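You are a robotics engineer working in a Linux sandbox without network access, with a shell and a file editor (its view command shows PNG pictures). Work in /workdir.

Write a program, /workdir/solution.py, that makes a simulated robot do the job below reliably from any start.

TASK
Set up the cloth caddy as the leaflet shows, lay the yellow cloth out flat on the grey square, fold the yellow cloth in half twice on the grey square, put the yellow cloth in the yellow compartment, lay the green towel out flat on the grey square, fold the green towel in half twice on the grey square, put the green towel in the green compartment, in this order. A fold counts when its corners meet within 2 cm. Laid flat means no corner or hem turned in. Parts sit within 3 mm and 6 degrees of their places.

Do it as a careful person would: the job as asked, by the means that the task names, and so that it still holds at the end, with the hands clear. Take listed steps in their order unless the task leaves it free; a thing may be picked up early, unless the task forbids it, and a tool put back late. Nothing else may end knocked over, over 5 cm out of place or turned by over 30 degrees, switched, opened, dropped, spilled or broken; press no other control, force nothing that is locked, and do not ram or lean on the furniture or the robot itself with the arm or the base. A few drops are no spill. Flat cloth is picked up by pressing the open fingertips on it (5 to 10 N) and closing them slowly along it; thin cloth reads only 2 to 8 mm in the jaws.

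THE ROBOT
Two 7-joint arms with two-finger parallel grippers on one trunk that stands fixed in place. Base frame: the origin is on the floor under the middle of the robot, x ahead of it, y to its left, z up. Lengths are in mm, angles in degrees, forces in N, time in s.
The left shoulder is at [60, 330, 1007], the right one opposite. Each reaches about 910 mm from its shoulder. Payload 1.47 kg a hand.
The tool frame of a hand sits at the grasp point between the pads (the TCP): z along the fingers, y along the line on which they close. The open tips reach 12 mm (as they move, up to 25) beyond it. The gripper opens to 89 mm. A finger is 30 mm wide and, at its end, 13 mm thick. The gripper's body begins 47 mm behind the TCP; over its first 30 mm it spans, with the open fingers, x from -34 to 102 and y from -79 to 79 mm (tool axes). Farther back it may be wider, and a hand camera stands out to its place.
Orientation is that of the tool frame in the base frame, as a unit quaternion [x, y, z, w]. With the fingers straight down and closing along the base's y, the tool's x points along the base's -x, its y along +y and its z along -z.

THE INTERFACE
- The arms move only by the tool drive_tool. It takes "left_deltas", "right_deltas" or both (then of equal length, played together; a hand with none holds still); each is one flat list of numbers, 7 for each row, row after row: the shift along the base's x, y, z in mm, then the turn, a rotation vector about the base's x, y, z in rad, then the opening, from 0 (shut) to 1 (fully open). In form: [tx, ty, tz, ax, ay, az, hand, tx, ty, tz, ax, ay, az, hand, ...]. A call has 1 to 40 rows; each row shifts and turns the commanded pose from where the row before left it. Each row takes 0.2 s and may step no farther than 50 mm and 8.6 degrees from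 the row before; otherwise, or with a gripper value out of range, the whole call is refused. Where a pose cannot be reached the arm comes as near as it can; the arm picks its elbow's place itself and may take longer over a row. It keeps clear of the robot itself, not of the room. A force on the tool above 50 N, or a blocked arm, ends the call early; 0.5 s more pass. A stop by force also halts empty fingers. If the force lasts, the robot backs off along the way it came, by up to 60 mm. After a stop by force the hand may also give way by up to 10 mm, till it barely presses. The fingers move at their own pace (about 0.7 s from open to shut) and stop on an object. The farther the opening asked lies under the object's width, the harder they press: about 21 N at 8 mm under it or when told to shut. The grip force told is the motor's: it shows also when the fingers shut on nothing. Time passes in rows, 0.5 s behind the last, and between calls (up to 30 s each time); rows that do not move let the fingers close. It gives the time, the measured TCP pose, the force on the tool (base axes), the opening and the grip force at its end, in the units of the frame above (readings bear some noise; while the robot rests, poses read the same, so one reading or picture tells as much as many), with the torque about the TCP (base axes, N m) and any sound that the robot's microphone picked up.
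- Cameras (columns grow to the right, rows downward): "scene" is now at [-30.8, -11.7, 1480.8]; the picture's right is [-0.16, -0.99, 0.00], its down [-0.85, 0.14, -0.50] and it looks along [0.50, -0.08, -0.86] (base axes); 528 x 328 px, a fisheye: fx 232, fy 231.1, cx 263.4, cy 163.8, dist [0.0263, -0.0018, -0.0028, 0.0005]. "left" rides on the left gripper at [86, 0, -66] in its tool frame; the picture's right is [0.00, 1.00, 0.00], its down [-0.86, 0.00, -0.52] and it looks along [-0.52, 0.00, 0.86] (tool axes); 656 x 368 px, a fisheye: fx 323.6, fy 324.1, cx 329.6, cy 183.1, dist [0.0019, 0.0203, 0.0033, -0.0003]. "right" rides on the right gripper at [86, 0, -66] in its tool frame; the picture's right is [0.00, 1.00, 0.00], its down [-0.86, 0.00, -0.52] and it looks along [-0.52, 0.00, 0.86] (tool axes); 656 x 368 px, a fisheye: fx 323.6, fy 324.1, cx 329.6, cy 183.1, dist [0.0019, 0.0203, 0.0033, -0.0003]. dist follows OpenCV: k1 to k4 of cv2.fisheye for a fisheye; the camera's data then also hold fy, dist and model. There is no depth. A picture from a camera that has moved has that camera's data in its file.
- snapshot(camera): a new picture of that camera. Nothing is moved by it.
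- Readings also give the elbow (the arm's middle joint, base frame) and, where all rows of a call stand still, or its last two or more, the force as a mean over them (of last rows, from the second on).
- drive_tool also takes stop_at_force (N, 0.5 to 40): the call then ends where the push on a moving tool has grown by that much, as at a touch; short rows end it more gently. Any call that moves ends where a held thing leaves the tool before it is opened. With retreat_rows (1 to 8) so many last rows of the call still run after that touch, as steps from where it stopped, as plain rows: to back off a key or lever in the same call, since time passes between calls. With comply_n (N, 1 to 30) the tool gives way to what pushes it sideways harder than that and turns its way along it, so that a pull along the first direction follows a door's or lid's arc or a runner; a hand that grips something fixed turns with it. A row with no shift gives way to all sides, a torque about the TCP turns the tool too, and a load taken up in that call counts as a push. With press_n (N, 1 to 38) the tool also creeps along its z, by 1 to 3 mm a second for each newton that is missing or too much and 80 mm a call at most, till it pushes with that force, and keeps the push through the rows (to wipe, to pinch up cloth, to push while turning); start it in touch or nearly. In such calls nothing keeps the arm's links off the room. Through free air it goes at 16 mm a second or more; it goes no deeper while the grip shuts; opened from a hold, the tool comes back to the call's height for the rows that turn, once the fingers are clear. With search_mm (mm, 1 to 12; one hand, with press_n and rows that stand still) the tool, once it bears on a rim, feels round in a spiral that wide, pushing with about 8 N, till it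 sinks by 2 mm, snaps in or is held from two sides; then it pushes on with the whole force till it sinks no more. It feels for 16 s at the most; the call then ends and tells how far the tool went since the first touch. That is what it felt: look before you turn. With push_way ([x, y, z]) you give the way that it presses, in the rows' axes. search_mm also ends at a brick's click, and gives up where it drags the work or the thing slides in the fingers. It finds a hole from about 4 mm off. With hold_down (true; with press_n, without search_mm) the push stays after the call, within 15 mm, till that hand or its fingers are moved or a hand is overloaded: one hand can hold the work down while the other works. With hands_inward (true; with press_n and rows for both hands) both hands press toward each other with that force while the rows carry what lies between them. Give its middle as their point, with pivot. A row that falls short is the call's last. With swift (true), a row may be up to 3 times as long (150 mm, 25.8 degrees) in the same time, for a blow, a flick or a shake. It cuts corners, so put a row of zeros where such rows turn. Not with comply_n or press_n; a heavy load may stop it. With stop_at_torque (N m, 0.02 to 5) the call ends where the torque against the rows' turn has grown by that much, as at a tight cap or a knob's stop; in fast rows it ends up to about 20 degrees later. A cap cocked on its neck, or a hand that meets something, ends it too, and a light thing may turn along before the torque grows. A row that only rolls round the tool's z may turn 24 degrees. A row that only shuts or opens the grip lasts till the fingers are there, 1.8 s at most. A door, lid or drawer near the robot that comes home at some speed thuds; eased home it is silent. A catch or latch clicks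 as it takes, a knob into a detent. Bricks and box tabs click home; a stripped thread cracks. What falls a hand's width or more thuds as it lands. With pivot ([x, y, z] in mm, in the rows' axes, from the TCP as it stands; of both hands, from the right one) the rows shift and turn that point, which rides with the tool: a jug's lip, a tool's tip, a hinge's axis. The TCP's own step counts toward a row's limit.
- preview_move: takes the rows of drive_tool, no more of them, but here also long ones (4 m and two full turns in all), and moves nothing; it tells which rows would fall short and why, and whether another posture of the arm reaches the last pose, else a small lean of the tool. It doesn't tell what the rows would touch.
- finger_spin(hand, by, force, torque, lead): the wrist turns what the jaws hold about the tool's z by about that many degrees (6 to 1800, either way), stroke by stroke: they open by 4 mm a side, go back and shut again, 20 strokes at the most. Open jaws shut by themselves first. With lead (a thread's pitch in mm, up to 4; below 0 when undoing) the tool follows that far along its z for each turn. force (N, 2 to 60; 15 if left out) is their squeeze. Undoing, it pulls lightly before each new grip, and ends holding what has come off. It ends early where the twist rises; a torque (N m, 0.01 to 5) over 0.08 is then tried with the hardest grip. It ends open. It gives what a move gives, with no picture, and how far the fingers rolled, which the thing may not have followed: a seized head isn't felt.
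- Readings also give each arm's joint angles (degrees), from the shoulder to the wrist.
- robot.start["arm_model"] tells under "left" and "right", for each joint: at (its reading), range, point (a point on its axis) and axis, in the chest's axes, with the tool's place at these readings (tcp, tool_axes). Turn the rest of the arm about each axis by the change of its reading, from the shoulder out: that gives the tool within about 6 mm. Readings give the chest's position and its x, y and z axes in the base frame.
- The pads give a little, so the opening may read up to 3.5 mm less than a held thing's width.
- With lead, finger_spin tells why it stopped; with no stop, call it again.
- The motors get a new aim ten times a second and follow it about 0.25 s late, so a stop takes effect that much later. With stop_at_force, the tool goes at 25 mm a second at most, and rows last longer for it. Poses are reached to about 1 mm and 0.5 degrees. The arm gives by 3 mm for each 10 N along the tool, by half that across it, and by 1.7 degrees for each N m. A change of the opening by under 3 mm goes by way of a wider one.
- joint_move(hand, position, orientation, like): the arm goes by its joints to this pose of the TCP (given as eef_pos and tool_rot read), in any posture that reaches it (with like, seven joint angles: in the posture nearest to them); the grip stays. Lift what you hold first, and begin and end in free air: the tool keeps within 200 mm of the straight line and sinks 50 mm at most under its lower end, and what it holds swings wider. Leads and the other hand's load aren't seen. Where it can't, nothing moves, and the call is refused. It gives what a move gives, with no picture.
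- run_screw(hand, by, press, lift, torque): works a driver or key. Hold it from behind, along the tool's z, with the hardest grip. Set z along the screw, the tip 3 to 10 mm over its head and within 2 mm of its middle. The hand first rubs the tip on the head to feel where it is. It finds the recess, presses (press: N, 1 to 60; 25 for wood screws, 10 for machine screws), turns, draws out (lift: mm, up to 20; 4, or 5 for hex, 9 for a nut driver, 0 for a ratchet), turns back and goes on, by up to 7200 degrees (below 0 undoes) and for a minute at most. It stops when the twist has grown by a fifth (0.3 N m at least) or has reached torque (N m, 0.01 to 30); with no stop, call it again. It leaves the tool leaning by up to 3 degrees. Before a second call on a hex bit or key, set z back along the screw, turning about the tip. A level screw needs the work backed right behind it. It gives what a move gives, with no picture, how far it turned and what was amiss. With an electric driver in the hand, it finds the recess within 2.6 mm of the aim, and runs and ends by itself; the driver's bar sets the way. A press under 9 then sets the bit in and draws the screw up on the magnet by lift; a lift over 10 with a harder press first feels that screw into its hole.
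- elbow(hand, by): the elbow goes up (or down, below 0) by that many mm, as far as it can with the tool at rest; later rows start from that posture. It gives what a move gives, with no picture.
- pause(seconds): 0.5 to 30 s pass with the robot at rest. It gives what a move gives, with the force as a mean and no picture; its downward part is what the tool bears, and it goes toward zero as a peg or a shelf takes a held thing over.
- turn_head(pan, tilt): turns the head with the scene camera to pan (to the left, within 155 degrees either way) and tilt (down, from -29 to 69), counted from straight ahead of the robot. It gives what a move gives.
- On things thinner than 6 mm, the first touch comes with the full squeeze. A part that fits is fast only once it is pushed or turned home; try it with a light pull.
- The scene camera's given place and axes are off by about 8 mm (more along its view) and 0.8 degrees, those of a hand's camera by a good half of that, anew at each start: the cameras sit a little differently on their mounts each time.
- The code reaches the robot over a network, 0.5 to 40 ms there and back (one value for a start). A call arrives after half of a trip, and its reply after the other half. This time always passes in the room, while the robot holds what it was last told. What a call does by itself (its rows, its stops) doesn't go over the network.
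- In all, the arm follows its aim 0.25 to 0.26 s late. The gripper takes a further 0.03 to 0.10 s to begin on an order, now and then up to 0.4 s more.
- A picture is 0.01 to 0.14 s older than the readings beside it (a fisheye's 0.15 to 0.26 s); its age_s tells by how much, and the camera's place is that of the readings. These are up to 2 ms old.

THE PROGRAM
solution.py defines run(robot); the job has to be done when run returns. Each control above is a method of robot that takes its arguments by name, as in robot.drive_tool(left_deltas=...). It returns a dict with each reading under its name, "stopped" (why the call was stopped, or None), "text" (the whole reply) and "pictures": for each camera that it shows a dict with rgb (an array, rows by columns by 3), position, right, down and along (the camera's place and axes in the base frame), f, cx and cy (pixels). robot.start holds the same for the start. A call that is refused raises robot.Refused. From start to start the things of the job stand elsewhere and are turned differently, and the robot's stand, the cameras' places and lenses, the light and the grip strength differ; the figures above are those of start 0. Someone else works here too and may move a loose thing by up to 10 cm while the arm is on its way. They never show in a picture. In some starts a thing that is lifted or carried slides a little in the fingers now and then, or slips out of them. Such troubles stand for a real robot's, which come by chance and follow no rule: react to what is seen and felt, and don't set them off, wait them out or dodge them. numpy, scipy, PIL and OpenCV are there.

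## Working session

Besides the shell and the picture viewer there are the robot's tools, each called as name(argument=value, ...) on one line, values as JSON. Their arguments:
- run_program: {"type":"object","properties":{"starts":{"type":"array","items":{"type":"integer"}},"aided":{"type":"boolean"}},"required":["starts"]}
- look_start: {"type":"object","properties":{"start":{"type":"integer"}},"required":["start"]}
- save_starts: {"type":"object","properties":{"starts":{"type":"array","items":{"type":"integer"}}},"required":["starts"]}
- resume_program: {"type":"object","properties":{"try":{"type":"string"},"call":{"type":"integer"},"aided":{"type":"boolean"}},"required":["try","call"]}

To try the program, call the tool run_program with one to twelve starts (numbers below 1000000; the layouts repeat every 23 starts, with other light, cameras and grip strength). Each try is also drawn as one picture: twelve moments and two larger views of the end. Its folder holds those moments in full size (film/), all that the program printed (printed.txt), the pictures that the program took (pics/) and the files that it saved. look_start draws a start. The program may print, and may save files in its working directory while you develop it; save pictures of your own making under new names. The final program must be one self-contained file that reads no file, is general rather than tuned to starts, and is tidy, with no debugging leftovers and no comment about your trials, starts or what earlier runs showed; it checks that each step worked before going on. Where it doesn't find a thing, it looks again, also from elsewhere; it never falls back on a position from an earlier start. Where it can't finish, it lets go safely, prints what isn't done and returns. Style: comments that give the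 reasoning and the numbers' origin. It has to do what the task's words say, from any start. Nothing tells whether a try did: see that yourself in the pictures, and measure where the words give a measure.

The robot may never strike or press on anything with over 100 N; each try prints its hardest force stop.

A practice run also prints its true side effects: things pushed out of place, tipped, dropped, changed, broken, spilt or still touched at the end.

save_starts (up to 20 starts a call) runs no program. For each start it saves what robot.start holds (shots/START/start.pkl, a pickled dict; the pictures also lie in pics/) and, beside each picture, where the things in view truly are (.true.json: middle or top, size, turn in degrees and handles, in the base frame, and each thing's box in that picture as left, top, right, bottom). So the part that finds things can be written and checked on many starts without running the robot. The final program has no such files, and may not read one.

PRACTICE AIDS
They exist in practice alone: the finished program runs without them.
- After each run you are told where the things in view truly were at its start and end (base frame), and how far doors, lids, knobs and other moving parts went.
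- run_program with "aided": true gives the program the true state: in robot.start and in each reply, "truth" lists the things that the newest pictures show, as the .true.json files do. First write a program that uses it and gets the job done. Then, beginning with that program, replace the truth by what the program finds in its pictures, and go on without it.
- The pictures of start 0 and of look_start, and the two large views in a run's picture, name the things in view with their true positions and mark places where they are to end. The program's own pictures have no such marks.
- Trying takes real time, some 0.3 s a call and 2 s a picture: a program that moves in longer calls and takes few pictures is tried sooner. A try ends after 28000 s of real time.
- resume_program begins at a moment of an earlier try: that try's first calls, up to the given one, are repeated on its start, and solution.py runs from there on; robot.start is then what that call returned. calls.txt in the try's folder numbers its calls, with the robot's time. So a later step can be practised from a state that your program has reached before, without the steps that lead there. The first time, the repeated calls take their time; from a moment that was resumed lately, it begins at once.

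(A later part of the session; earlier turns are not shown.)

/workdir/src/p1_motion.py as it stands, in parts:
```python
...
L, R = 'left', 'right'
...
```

run_program(starts=[184,185,186,187,188,189,190,191,192,193,194,195])

```text
start 184: the program ran to its end; ended at 352 s after 179 calls; force stops 0; side effects: none; picture: runs/037_start184/film.png
truly, at the start (base frame, mm): divider middle [739.0, -521.0, 770.0], turned -7.0 degrees; yellow marker peg middle [590.0, -596.0, 761.0], turned 106.0 degrees; green marker peg middle [582.0, -530.0, 761.0], turned 14.0 degrees; yellow cloth middle [539.0, 218.0, 762.0]; grey square top [605.0, -5.0, 740.0], turned -90.0 degrees; yellow compartment top [526.0, -300.0, 744.0], turned -90.0 degrees; green towel middle [786.0, 354.0, 759.0]; green compartment top [714.0, -300.0, 744.0], turned -90.0 degrees; marker holder middle [525.0, -480.0, 749.0], turned -90.0 degrees
truly, at the end (base frame, mm): divider middle [739.0, -521.0, 770.0], turned -7.0 degrees; yellow marker peg middle [590.0, -596.0, 761.0], turned 106.0 degrees; green marker peg middle [582.0, -530.0, 761.0], turned 14.0 degrees; yellow cloth middle [487.0, 522.0, 765.0]; grey square top [605.0, -5.0, 740.0], turned -90.0 degrees; yellow compartment top [526.0, -300.0, 744.0], turned -90.0 degrees; green towel middle [533.0, -314.0, 760.0]; green compartment top [714.0, -300.0, 744.0], turned -90.0 degrees; cloth caddy middle [620.0, -313.0, 762.0], turned -90.0 degrees; marker holder middle [525.0, -480.0, 749.0], turned -90.0 degrees; slotted rest middle [739.0, -521.0, 748.0], turned -7.0 degrees

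start 185: the program ran to its end; ended at 356 s after 182 calls; force stops 0; side effects: none; picture: runs/037_start185/film.png
truly, at the start (base frame, mm): divider middle [724.0, -602.0, 770.0], turned -1.0 degrees; yellow marker peg middle [625.0, -657.0, 761.0], turned -112.0 degrees; green marker peg middle [431.0, -628.0, 761.0], turned -150.0 degrees; yellow cloth middle [537.0, 207.0, 757.0]; grey square top [605.0, -105.0, 740.0], turned -90.0 degrees; yellow compartment top [526.0, -400.0, 744.0], turned -90.0 degrees; green towel middle [773.0, 208.0, 758.0]; green compartment top [714.0, -400.0, 744.0], turned -90.0 degrees; marker holder middle [525.0, -580.0, 749.0], turned -90.0 degrees
truly, at the end (base frame, mm): divider middle [724.0, -602.0, 770.0], turned -1.0 degrees; yellow marker peg middle [625.0, -657.0, 761.0], turned -112.0 degrees; green marker peg middle [431.0, -628.0, 761.0], turned -150.0 degrees; yellow cloth middle [483.0, 468.0, 767.0]; grey square top [605.0, -105.0, 740.0], turned -90.0 degrees; yellow compartment top [526.0, -400.0, 744.0], turned -90.0 degrees; green towel middle [538.0, -397.0, 757.0]; green compartment top [714.0, -400.0, 744.0], turned -90.0 degrees; cloth caddy middle [620.0, -413.0, 762.0], turned -90.0 degrees; marker holder middle [525.0, -580.0, 749.0], turned -90.0 degrees; slotted rest middle [724.0, -602.0, 748.0], turned -1.0 degrees

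start 186: the program ran to its end; ended at 328 s after 178 calls; force stops 0; side effects: none; picture: runs/037_start186/film.png
truly, at the start (base frame, mm): divider middle [714.0, -561.0, 770.0], turned 34.0 degrees; yellow marker peg middle [417.0, -567.0, 761.0], turned -145.0 degrees; green marker peg middle [548.0, -619.0, 751.0], turned -39.0 degrees; yellow cloth middle [536.0, 214.0, 755.0]; grey square top [605.0, -55.0, 740.0], turned -90.0 degrees; yellow compartment top [526.0, -350.0, 744.0], turned -90.0 degrees; green towel middle [789.0, 264.0, 757.0]; green compartment top [714.0, -350.0, 744.0], turned -90.0 degrees; marker holder middle [568.0, -562.0, 749.0], turned -123.0 degrees
truly, at the end (base frame, mm): divider middle [714.0, -561.0, 770.0], turned 34.0 degrees; yellow marker peg middle [417.0, -567.0, 761.0], turned -145.0 degrees; green marker peg middle [548.0, -619.0, 751.0], turned -39.0 degrees; yellow cloth middle [482.0, 506.0, 757.0]; grey square top [605.0, -55.0, 740.0], turned -90.0 degrees; yellow compartment top [526.0, -350.0, 744.0], turned -90.0 degrees; green towel middle [538.0, -359.0, 758.0]; green compartment top [714.0, -350.0, 744.0], turned -90.0 degrees; cloth caddy middle [620.0, -363.0, 762.0], turned -90.0 degrees; marker holder middle [568.0, -562.0, 749.0], turned -123.0 degrees; slotted rest middle [714.0, -561.0, 748.0], turned 34.0 degrees

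start 187: the program ran to its end; ended at 324 s after 176 calls; force stops 0; side effects: none; picture: runs/037_start187/film.png
truly, at the start (base frame, mm): divider middle [739.0, -569.0, 770.0], turned -24.0 degrees; yellow marker peg middle [510.0, -583.0, 761.0], turned -26.0 degrees; green marker peg middle [438.0, -555.0, 761.0], turned 67.0 degrees; yellow cloth middle [514.0, 287.0, 757.0]; grey square top [605.0, -55.0, 740.0], turned -90.0 degrees; yellow compartment top [526.0, -350.0, 744.0], turned -90.0 degrees; green towel middle [769.0, 258.0, 758.0]; green compartment top [714.0, -350.0, 744.0], turned -90.0 degrees; cloth caddy middle [620.0, -363.0, 762.0], turned -90.0 degrees
truly, at the end (base frame, mm): divider middle [739.0, -569.0, 770.0], turned -24.0 degrees; yellow marker peg middle [510.0, -583.0, 761.0], turned -26.0 degrees; green marker peg middle [438.0, -555.0, 761.0], turned 67.0 degrees; yellow cloth middle [488.0, 509.0, 764.0]; grey square top [605.0, -55.0, 740.0], turned -90.0 degrees; yellow compartment top [526.0, -350.0, 744.0], turned -90.0 degrees; green towel middle [538.0, -350.0, 757.0]; green compartment top [714.0, -350.0, 744.0], turned -90.0 degrees; cloth caddy middle [620.0, -363.0, 762.0], turned -90.0 degrees; marker holder middle [525.0, -530.0, 749.0], turned -90.0 degrees; slotted rest middle [739.0, -569.0, 748.0], turned -24.0 degrees

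start 188: the program ran to its end; ended at 362 s after 177 calls; force stops 0; side effects: none; picture: runs/037_start188/film.png
truly, at the start (base frame, mm): divider middle [729.0, -552.0, 770.0], turned -1.0 degrees; yellow marker peg middle [555.0, -589.0, 761.0], turned -112.0 degrees; green marker peg middle [453.0, -551.0, 761.0], turned 149.0 degrees; yellow cloth middle [547.0, 284.0, 758.0]; grey square top [605.0, -55.0, 740.0], turned -90.0 degrees; yellow compartment top [526.0, -350.0, 744.0], turned -90.0 degrees; green towel middle [781.0, 273.0, 759.0]; green compartment top [714.0, -350.0, 744.0], turned -90.0 degrees; marker holder middle [525.0, -530.0, 749.0], turned -90.0 degrees
truly, at the end (base frame, mm): divider middle [729.0, -552.0, 770.0], turned -1.0 degrees; yellow marker peg middle [555.0, -589.0, 761.0], turned -112.0 degrees; green marker peg middle [453.0, -551.0, 761.0], turned 149.0 degrees; yellow cloth middle [480.0, 503.0, 759.0]; grey square top [605.0, -55.0, 740.0], turned -90.0 degrees; yellow compartment top [526.0, -350.0, 744.0], turned -90.0 degrees; green towel middle [538.0, -360.0, 757.0]; green compartment top [714.0, -350.0, 744.0], turned -90.0 degrees; cloth caddy middle [620.0, -363.0, 762.0], turned -90.0 degrees; marker holder middle [525.0, -530.0, 749.0], turned -90.0 degrees; slotted rest middle [729.0, -552.0, 748.0], turned -1.0 degrees

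start 189: the program ran to its end; ended at 457 s after 237 calls; force stops 0; side effects: none; picture: runs/037_start189/film.png
truly, at the start (base frame, mm): divider middle [776.0, -426.0, 770.0], turned -3.0 degrees; yellow marker peg middle [614.0, -488.0, 751.0], turned -170.0 degrees; green marker peg middle [729.0, -565.0, 761.0], turned 67.0 degrees; yellow cloth middle [552.0, 352.0, 759.0]; grey square top [605.0, 45.0, 740.0], turned -90.0 degrees; yellow compartment top [526.0, -250.0, 744.0], turned -90.0 degrees; green towel middle [785.0, 368.0, 760.0]; green compartment top [714.0, -250.0, 744.0], turned -90.0 degrees; cloth caddy middle [620.0, -263.0, 762.0], turned -90.0 degrees; marker holder middle [575.0, -426.0, 749.0], turned -75.0 degrees
truly, at the end (base frame, mm): divider middle [776.0, -426.0, 770.0], turned -3.0 degrees; yellow marker peg middle [614.0, -488.0, 751.0], turned -170.0 degrees; green marker peg middle [729.0, -565.0, 761.0], turned 67.0 degrees; yellow cloth middle [484.0, 523.0, 763.0]; grey square top [605.0, 45.0, 740.0], turned -90.0 degrees; yellow compartment top [526.0, -250.0, 744.0], turned -90.0 degrees; green towel middle [537.0, -256.0, 757.0]; green compartment top [714.0, -250.0, 744.0], turned -90.0 degrees; cloth caddy middle [620.0, -263.0, 762.0], turned -90.0 degrees; marker holder middle [575.0, -426.0, 749.0], turned -75.0 degrees; slotted rest middle [776.0, -426.0, 748.0], turned -3.0 degrees

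start 190: the program ran to its end; ended at 355 s after 178 calls; force stops 0; side effects: none; picture: runs/037_start190/film.png
truly, at the start (base frame, mm): divider middle [684.0, -604.0, 770.0], turned 28.0 degrees; yellow marker peg middle [536.0, -551.0, 751.0], turned 172.0 degrees; green marker peg middle [498.0, -683.0, 761.0], turned 165.0 degrees; yellow cloth middle [538.0, 152.0, 756.0]; grey square top [605.0, -105.0, 740.0], turned -90.0 degrees; yellow compartment top [526.0, -400.0, 744.0], turned -90.0 degrees; green towel middle [792.0, 206.0, 758.0]; green compartment top [714.0, -400.0, 744.0], turned -90.0 degrees; cloth caddy middle [620.0, -413.0, 762.0], turned -90.0 degrees; marker holder middle [503.0, -590.0, 749.0], turned -103.0 degrees
truly, at the end (base frame, mm): divider middle [684.0, -604.0, 770.0], turned 28.0 degrees; yellow marker peg middle [536.0, -551.0, 751.0], turned 172.0 degrees; green marker peg middle [498.0, -683.0, 761.0], turned 165.0 degrees; yellow cloth middle [486.0, 449.0, 770.0]; grey square top [605.0, -105.0, 740.0], turned -90.0 degrees; yellow compartment top [526.0, -400.0, 744.0], turned -90.0 degrees; green towel middle [545.0, -412.0, 761.0]; green compartment top [714.0, -400.0, 744.0], turned -90.0 degrees; cloth caddy middle [620.0, -413.0, 762.0], turned -90.0 degrees; marker holder middle [503.0, -590.0, 749.0], turned -103.0 degrees; slotted rest middle [684.0, -604.0, 748.0], turned 28.0 degrees

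start 191: the program ran to its end; ended at 352 s after 180 calls; force stops 0; side effects: none; picture: runs/037_start191/film.png
truly, at the start (base frame, mm): divider middle [679.0, -523.0, 770.0], turned -1.0 degrees; yellow marker peg middle [655.0, -598.0, 761.0], turned -159.0 degrees; green marker peg middle [485.0, -611.0, 751.0], turned 4.0 degrees; yellow cloth middle [553.0, 172.0, 758.0]; grey square top [605.0, -55.0, 740.0], turned -90.0 degrees; yellow compartment top [526.0, -350.0, 744.0], turned -90.0 degrees; green towel middle [770.0, 283.0, 758.0]; green compartment top [714.0, -350.0, 744.0], turned -90.0 degrees; marker holder middle [480.0, -546.0, 749.0], turned -86.0 degrees
truly, at the end (base frame, mm): divider middle [679.0, -523.0, 770.0], turned -1.0 degrees; yellow marker peg middle [655.0, -598.0, 761.0], turned -159.0 degrees; green marker peg middle [485.0, -611.0, 751.0], turned 4.0 degrees; yellow cloth middle [485.0, 485.0, 765.0]; grey square top [605.0, -55.0, 740.0], turned -90.0 degrees; yellow compartment top [526.0, -350.0, 744.0], turned -90.0 degrees; green towel middle [535.0, -361.0, 758.0]; green compartment top [714.0, -350.0, 744.0], turned -90.0 degrees; cloth caddy middle [620.0, -363.0, 762.0], turned -90.0 degrees; marker holder middle [480.0, -546.0, 749.0], turned -86.0 degrees; slotted rest middle [679.0, -523.0, 748.0], turned -1.0 degrees

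start 192: the program ran to its end; ended at 366 s after 187 calls; force stops 0; side effects: none; picture: runs/037_start192/film.png
truly, at the start (base frame, mm): divider middle [676.0, -542.0, 770.0], turned -35.0 degrees; yellow marker peg middle [492.0, -607.0, 761.0], turned 112.0 degrees; green marker peg middle [433.0, -541.0, 761.0], turned -164.0 degrees; yellow cloth middle [534.0, 263.0, 756.0]; grey square top [605.0, -55.0, 740.0], turned -90.0 degrees; yellow compartment top [526.0, -350.0, 744.0], turned -90.0 degrees; green towel middle [775.0, 284.0, 759.0]; green compartment top [714.0, -350.0, 744.0], turned -90.0 degrees; cloth caddy middle [620.0, -363.0, 762.0], turned -90.0 degrees
truly, at the end (base frame, mm): divider middle [676.0, -542.0, 770.0], turned -35.0 degrees; yellow marker peg middle [492.0, -607.0, 761.0], turned 112.0 degrees; green marker peg middle [433.0, -541.0, 761.0], turned -164.0 degrees; yellow cloth middle [473.0, 516.0, 755.0]; grey square top [605.0, -55.0, 740.0], turned -90.0 degrees; yellow compartment top [526.0, -350.0, 744.0], turned -90.0 degrees; green towel middle [538.0, -369.0, 758.0]; green compartment top [714.0, -350.0, 744.0], turned -90.0 degrees; cloth caddy middle [620.0, -363.0, 762.0], turned -90.0 degrees; marker holder middle [525.0, -530.0, 749.0], turned -90.0 degrees; slotted rest middle [676.0, -542.0, 748.0], turned -35.0 degrees

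start 193: the program ran to its end; ended at 340 s after 182 calls; force stops 0; side effects: none; picture: runs/037_start193/film.png
truly, at the start (base frame, mm): divider middle [689.0, -580.0, 770.0], turned -16.0 degrees; yellow marker peg middle [627.0, -502.0, 761.0], turned 3.0 degrees; green marker peg middle [596.0, -656.0, 761.0], turned 7.0 degrees; yellow cloth middle [510.0, 189.0, 757.0]; grey square top [605.0, -55.0, 740.0], turned -90.0 degrees; yellow compartment top [526.0, -350.0, 744.0], turned -90.0 degrees; green towel middle [804.0, 281.0, 759.0]; green compartment top [714.0, -350.0, 744.0], turned -90.0 degrees; marker holder middle [525.0, -530.0, 749.0], turned -90.0 degrees
truly, at the end (base frame, mm): divider middle [689.0, -580.0, 770.0], turned -16.0 degrees; yellow marker peg middle [627.0, -502.0, 761.0], turned 3.0 degrees; green marker peg middle [596.0, -656.0, 761.0], turned 7.0 degrees; yellow cloth middle [474.0, 509.0, 762.0]; grey square top [605.0, -55.0, 740.0], turned -90.0 degrees; yellow compartment top [526.0, -350.0, 744.0], turned -90.0 degrees; green towel middle [538.0, -360.0, 760.0]; green compartment top [714.0, -350.0, 744.0], turned -90.0 degrees; cloth caddy middle [620.0, -363.0, 762.0], turned -90.0 degrees; marker holder middle [525.0, -530.0, 749.0], turned -90.0 degrees; slotted rest middle [689.0, -580.0, 748.0], turned -16.0 degrees

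start 194: the program ran to its end; ended at 410 s after 210 calls; force stops 0; side effects: none; picture: runs/037_start194/film.png
truly, at the start (base frame, mm): divider middle [727.0, -517.0, 770.0], turned 10.0 degrees; yellow marker peg middle [438.0, -609.0, 761.0], turned 63.0 degrees; green marker peg middle [572.0, -627.0, 761.0], turned 49.0 degrees; yellow cloth middle [558.0, 264.0, 755.0]; grey square top [605.0, -55.0, 740.0], turned -90.0 degrees; yellow compartment top [526.0, -350.0, 744.0], turned -90.0 degrees; green towel middle [789.0, 248.0, 757.0]; green compartment top [714.0, -350.0, 744.0], turned -90.0 degrees; marker holder middle [525.0, -530.0, 749.0], turned -90.0 degrees
truly, at the end (base frame, mm): divider middle [727.0, -517.0, 770.0], turned 10.0 degrees; yellow marker peg middle [438.0, -609.0, 761.0], turned 63.0 degrees; green marker peg middle [572.0, -627.0, 761.0], turned 49.0 degrees; yellow cloth middle [484.0, 513.0, 753.0]; grey square top [605.0, -55.0, 740.0], turned -90.0 degrees; yellow compartment top [526.0, -350.0, 744.0], turned -90.0 degrees; green towel middle [543.0, -366.0, 757.0]; green compartment top [714.0, -350.0, 744.0], turned -90.0 degrees; cloth caddy middle [620.0, -363.0, 762.0], turned -90.0 degrees; marker holder middle [525.0, -530.0, 749.0], turned -90.0 degrees; slotted rest middle [727.0, -517.0, 748.0], turned 10.0 degrees

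start 195: the program ran to its end; ended at 409 s after 209 calls; force stops 0; side effects: none; picture: runs/037_start195/film.png
truly, at the start (base frame, mm): divider middle [693.0, -579.0, 770.0], turned 14.0 degrees; yellow marker peg middle [484.0, -670.0, 761.0], turned -122.0 degrees; green marker peg middle [580.0, -684.0, 761.0], turned -147.0 degrees; yellow cloth middle [537.0, 225.0, 757.0]; grey square top [605.0, -105.0, 740.0], turned -90.0 degrees; yellow compartment top [526.0, -400.0, 744.0], turned -90.0 degrees; green towel middle [754.0, 216.0, 758.0]; green compartment top [714.0, -400.0, 744.0], turned -90.0 degrees; marker holder middle [525.0, -580.0, 749.0], turned -90.0 degrees
truly, at the end (base frame, mm): divider middle [693.0, -579.0, 770.0], turned 14.0 degrees; yellow marker peg middle [484.0, -670.0, 761.0], turned -122.0 degrees; green marker peg middle [580.0, -684.0, 761.0], turned -147.0 degrees; yellow cloth middle [485.0, 436.0, 765.0]; grey square top [605.0, -105.0, 740.0], turned -90.0 degrees; yellow compartment top [526.0, -400.0, 744.0], turned -90.0 degrees; green towel middle [545.0, -423.0, 762.0]; green compartment top [714.0, -400.0, 744.0], turned -90.0 degrees; cloth caddy middle [620.0, -413.0, 762.0], turned -90.0 degrees; marker holder middle [525.0, -580.0, 749.0], turned -90.0 degrees; slotted rest middle [693.0, -579.0, 748.0], turned 14.0 degrees
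```

```bash
cd /workdir; cat > dev/land3.py <<'E'
import cv2,glob,numpy as np,sys,re
rows=[]; S=190
order=['corner','L_hangroll','L_hang','L_rolldiag','L_rolldirect','L_diag','L_side','L_dirside','L_wall','stowed']
for k in sys.argv[1:]:
    d=f'/workdir/runs/037_start{k}/'; L=open(d+'log.txt').read().split('\n')
    g=[i for i,l in enumerate(L) if l.startswith('GRIP')][0]; o=[x for x in L[g:] if x.startswith('  scoop')][0].split()[-1]
    idx={l.split()[1]:l.split()[2] for l in L if l.startswith('LANDED')}
    row=[]
    for t in order:
        f=glob.glob(d+f'peek???{t}.png')
        if not f: row.append(np.zeros((S,S,3),np.uint8)); continue
        im=cv2.imread(f[-1])
        if t=='corner': im=im[70:270,228:428]
        elif t=='stowed': im=im[74:294,208:428]
        elif 'hang' in t: im=im[0:220,230:450]
        else: im=im[0:210,200:410]
        im=np.clip(cv2.resize(im,(S,S),interpolation=cv2.INTER_AREA)*1.35,0,255).astype(np.uint8)
        cv2.putText(im,(k+' '+' '.join(L[g].split()[2:])+' '+o) if t=='corner' else t[2:]+' '+idx.get(t[2:],''),(3,13),0,0.5,(0,0,255),1); row.append(im)
    rows.append(np.hstack(row))
cv2.imwrite('/workdir/dev/m.png',np.vstack(rows))
E
for k in $(seq 184 195); do echo $k $(grep GRIP runs/037_start$k/log.txt) $(grep "  scoop" runs/037_start$k/log.txt | tail -1) $(grep -c LANDED runs/037_start$k/log.txt) $(grep -cE "SHORT|STOP" runs/037_start$k/log.txt); done; python3 dev/land3.py 184 188 192 185 189 193
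```

```text
184 GRIP 029fold2 59 23 0 scoop 59 open 21.9 16.4 6 2
185 GRIP 030fold2 59 23 24 scoop 59 open 11.8 10.8 6 0
186 GRIP 030fold2 76 23 0 scoop 76 open 17.3 16.6 6 8
187 GRIP 029fold2 59 23 0 scoop 59 open 14.9 12.4 6 8
188 GRIP 029fold2 76 23 0 scoop 76 open 18.4 17.1 6 0
189 GRIP 038smooth 59 23 0 scoop 59 open 12.9 12.4 6 0
190 GRIP 029fold2 59 23 24 scoop 59 open 18.3 12.6 6 0
191 GRIP 029fold2 76 23 0 scoop 76 open 16.9 16.5 6 0
192 GRIP 030smooth 46 26 0 scoop 46 open 14.0 9.7 6 0
193 GRIP 030smooth 76 23 0 scoop 76 open 20.1 19.3 6 8
194 GRIP 034smooth 59 23 0 scoop 59 open 18.0 12.3 6 0
195 GRIP 035fold2 59 23 0 scoop 59 open 12.3 10.9 6 0
```

View /workdir/dev/m.png

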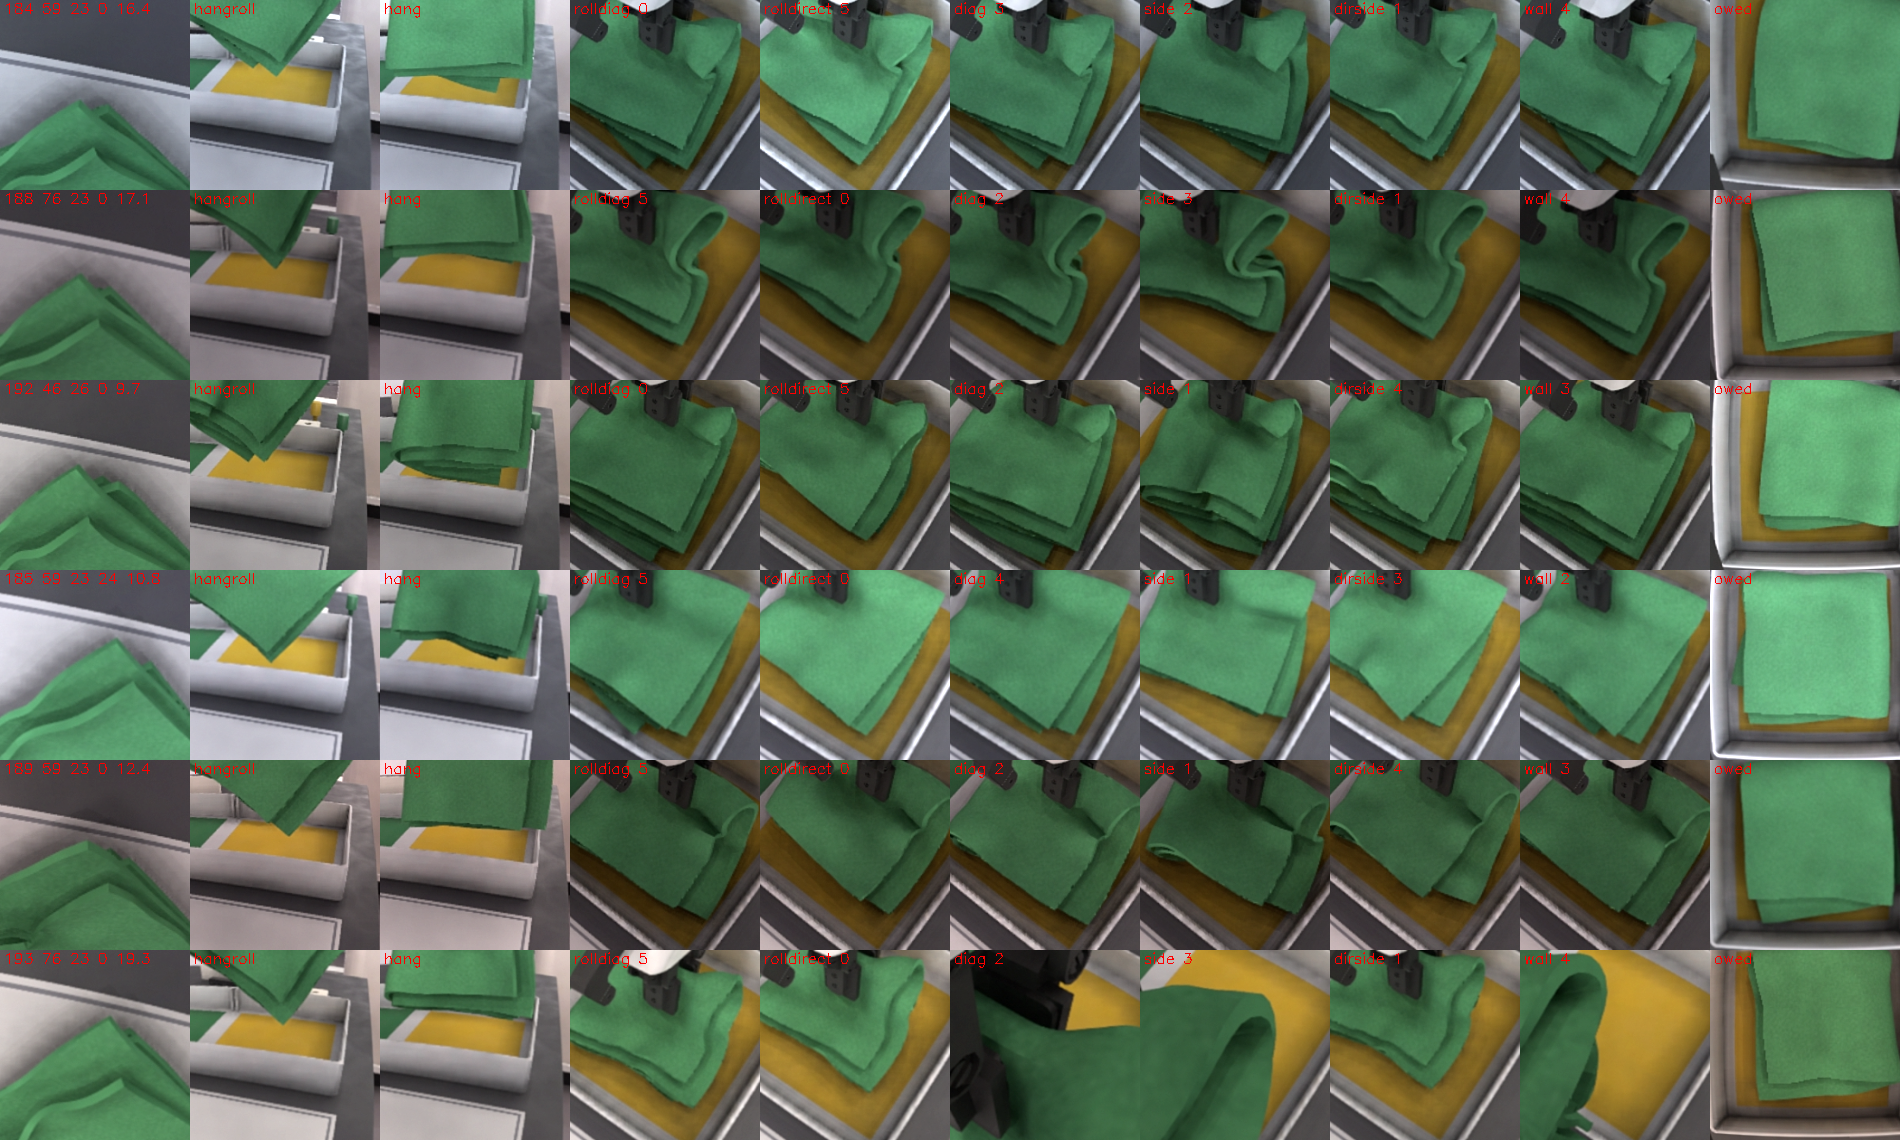

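```bash
cd /workdir; python3 dev/land3.py 186 191 187 190 194 195; grep -hE "SHORT|STOP" runs/037_start{186,193,184,187}/log.txt | cut -c1-190 | head -14; for k in 186 188 191 193; do grep -A8 GRIP runs/037_start$k/log.txt | grep -E "bears|scoop"; grep -E "LANDED|stowed" runs/037_start$k/log.txt | awk '{printf "%s:%s:%s ", $2,$4,$5} END{print ""}';  grep stowed runs/037_start$k/log.txt; done
```

```text
   SHORT 144 right [436.3, -215.6, 191.4] [180.0, -0.0, 12.0] [477.6, -267.8, 179.5] 0.48 [173.4, -21.6, -171.2, 98.1, -169.6, -60.3, 176.6]
   SHORT 145 right [476.4, -297.2, 121.4] [180.0, -0.0, 12.0] [466.3, -257.4, 168.0] 0.82 [173.5, -20.2, -170.2, 102.1, -169.0, -57.5, 176.6]
   SHORT 146 left [425.9, -246.0, 145.5] [122.4, 19.8, -31.2] [433.9, -233.8, 148.6] 5.49 [-87.0, -34.8, 144.5, 105.7, 74.6, 10.4, -54.9]
   SHORT 148 left [413.9, -3.8, 148.6] [125.7, 23.3, -34.4] [409.3, -21.4, 146.1] 5.47 [-83.4, -1.1, 135.4, 141.4, 78.0, 4.1, -82.0]
   SHORT 157 right [526.3, -205.5, 191.4] [180.0, -0.0, 12.0] [526.3, -279.7, 193.3] 0.77 [173.7, -31.4, -172.0, 81.0, -171.1, -68.2, 176.6]
   SHORT 158 right [526.4, -297.1, 121.4] [180.0, -0.0, 12.0] [525.9, -274.2, 187.0] 1.31 [174.3, -31.6, -172.3, 81.8, -170.4, -67.2, 176.0]
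   SHORT 163 right [476.3, -205.5, 191.4] [180.0, -0.0, 12.0] [506.4, -273.1, 192.2] 0.83 [174.1, -26.7, -172.5, 88.3, -169.7, -65.1, 176.2]
   SHORT 164 right [476.4, -297.2, 121.4] [180.0, -0.0, 12.0] [502.7, -267.9, 185.5] 1.32 [174.1, -26.2, -172.1, 90.2, -169.2, -63.6, 175.8]
   SHORT 155 right [437.2, -214.7, 191.4] [179.9, 0.0, 12.0] [486.3, -270.2, 191.1] 0.6 [173.5, -22.9, -171.4, 94.2, -169.9, -63.2, 176.3]
   SHORT 156 right [477.1, -296.3, 121.4] [179.9, 0.0, 12.0] [474.7, -261.6, 180.0] 0.92 [173.5, -21.3, -170.6, 98.6, -169.3, -60.2, 176.5]
   SHORT 157 left [426.4, -245.3, 145.5] [122.5, 19.9, -31.2] [425.9, -238.9, 146.5] 3.35 [-90.8, -33.1, 149.7, 106.5, 65.0, 9.0, -49.0]
   SHORT 159 left [405.9, -8.9, 146.5] [123.9, 22.0, -33.5] [401.2, -13.9, 145.9] 3.69 [-89.9, 1.3, 142.2, 143.8, 75.3, 2.7, -80.2]
   SHORT 161 right [477.2, -204.7, 191.4] [179.9, 0.0, 12.0] [510.5, -277.0, 194.4] 0.41 [174.4, -27.7, -173.0, 86.4, -170.2, -66.3, 176.4]
   SHORT 162 right [477.1, -296.3, 121.4] [179.9, 0.0, 12.0] [505.9, -271.2, 187.1] 1.15 [174.2, -26.7, -172.3, 89.1, -169.7, -64.1, 175.9]
   bears 9.5 off -0.19
  scoop 76 open 17.3 16.6
rolldirect:True:15.5 diag:False:14.8 dirside:True:15.7 wall:False:15.2 side:False:15.2 rolldiag:True:15.2 inf:: 
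  stowed inf 0
   bears 9.5 off 0.35
  scoop 76 open 18.4 17.1
rolldirect:True:16.9 dirside:True:16.2 diag:True:16.2 side:True:16.2 wall:True:16.2 rolldiag:True:16.2 inf:: 
  stowed inf 0
   bears 9.5 off 0.01
  scoop 76 open 16.9 16.5
rolldirect:True:15.6 dirside:True:15.6 diag:True:15.6 side:True:15.6 wall:True:15.6 rolldiag:True:15.1 inf:: 
  stowed inf 0
   bears 9.5 off 0.49
  scoop 76 open 20.1 19.3
rolldirect:True:17.8 dirside:True:17.8 diag:False:17.8 side:False:17.8 wall:False:17.8 rolldiag:True:17.8 inf:: 
  stowed inf 0
```

View /workdir/dev/m.png

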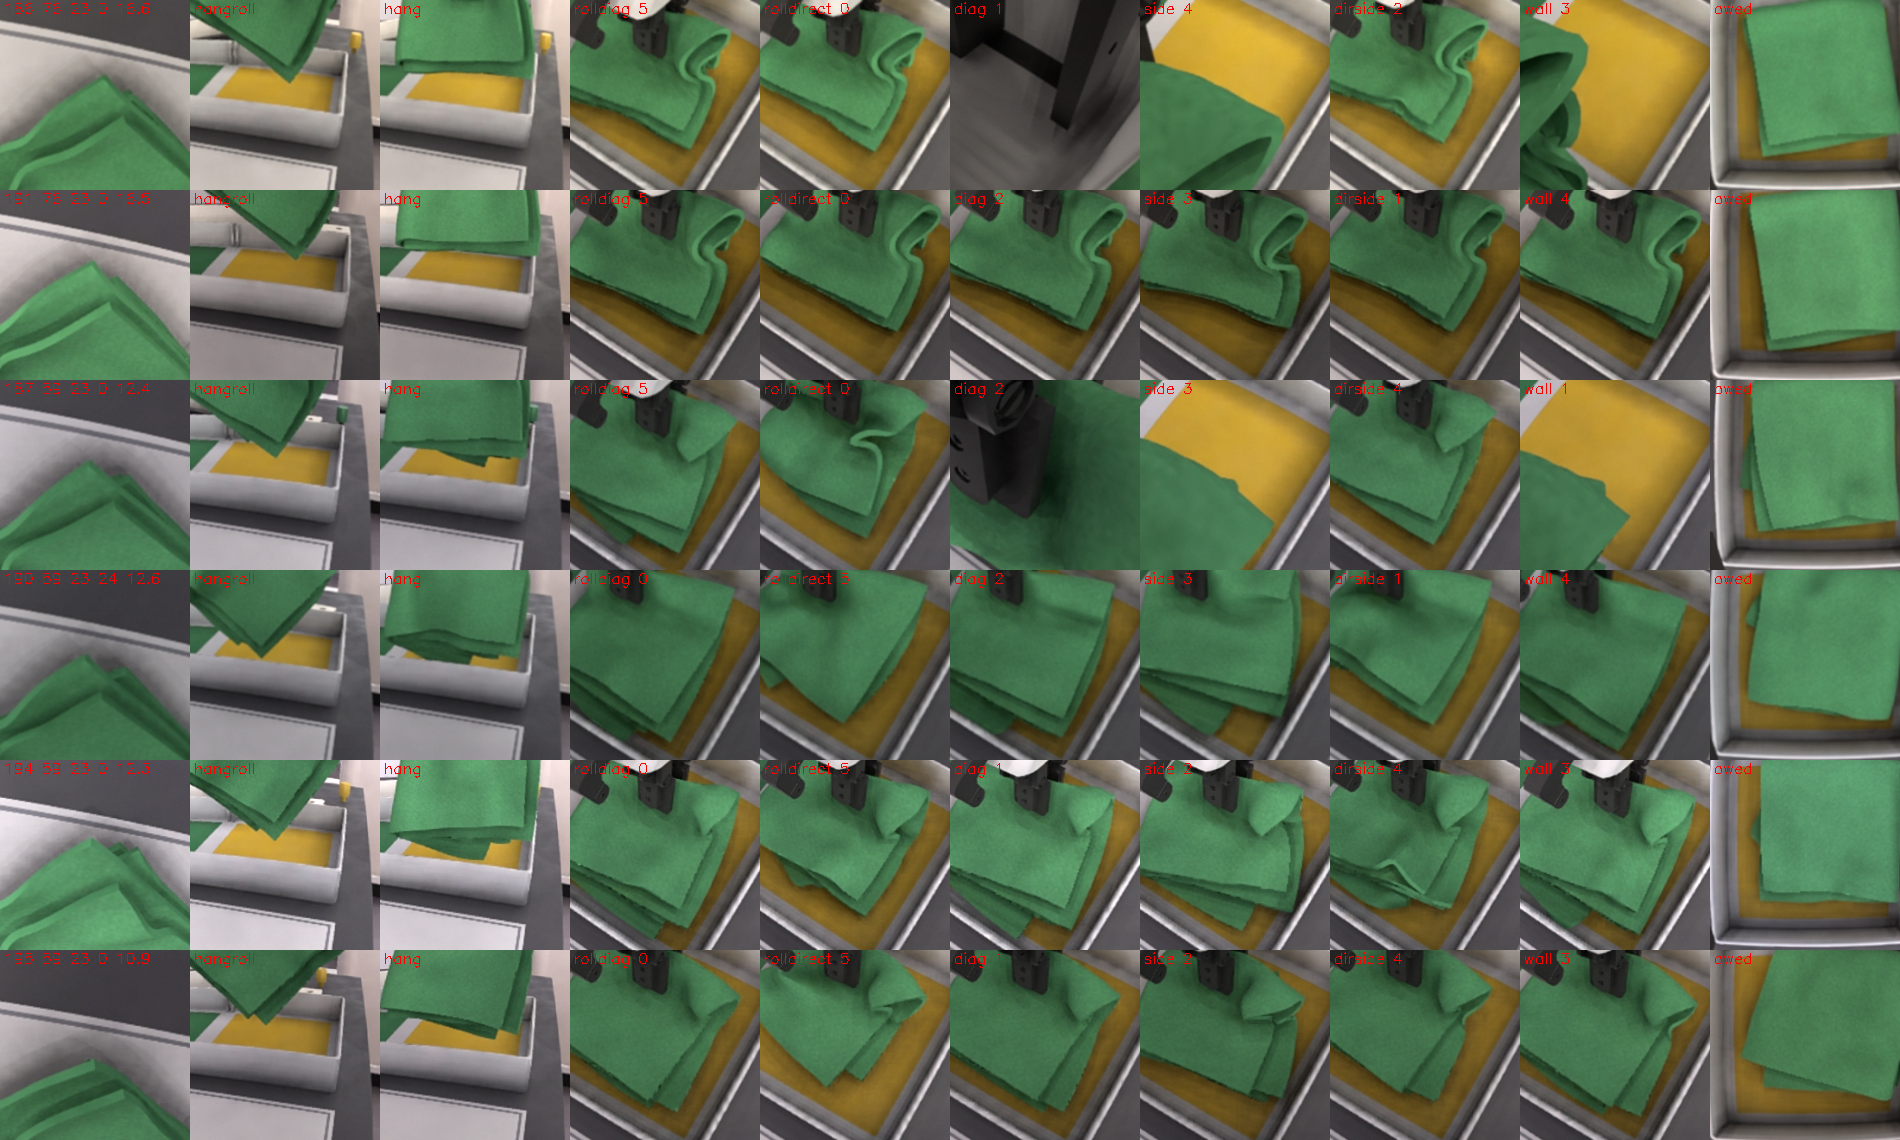

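```bash
cd /workdir; python3 - <<'E'
import cv2,glob,numpy as np
rows=[]
for k in (186,188,191,193):
    d=f'runs/037_start{k}/'; row=[]
    for t,box in (('L_hangroll',(0,150,270,420)),('L_hang',(0,150,270,420)),('L_side' if k in (188,191) else 'L_dirside',(10,180,240,410)),('L_rolldiag',(10,180,240,410)),('stowed',(64,304,208,448))):
        im=cv2.imread(glob.glob(d+f'peek???{t}.png')[-1])[box[0]:box[1],box[2]:box[3]]
        im=np.clip(cv2.resize(im,(380,380),interpolation=cv2.INTER_CUBIC)*1.45,0,255).astype(np.uint8); cv2.putText(im,f'{k} {t}',(4,16),0,0.6,(0,0,255),2); row.append(im)
    rows.append(np.hstack(row))
cv2.imwrite('dev/m.png',np.vstack(rows))
E
```

```text
(no output)
```

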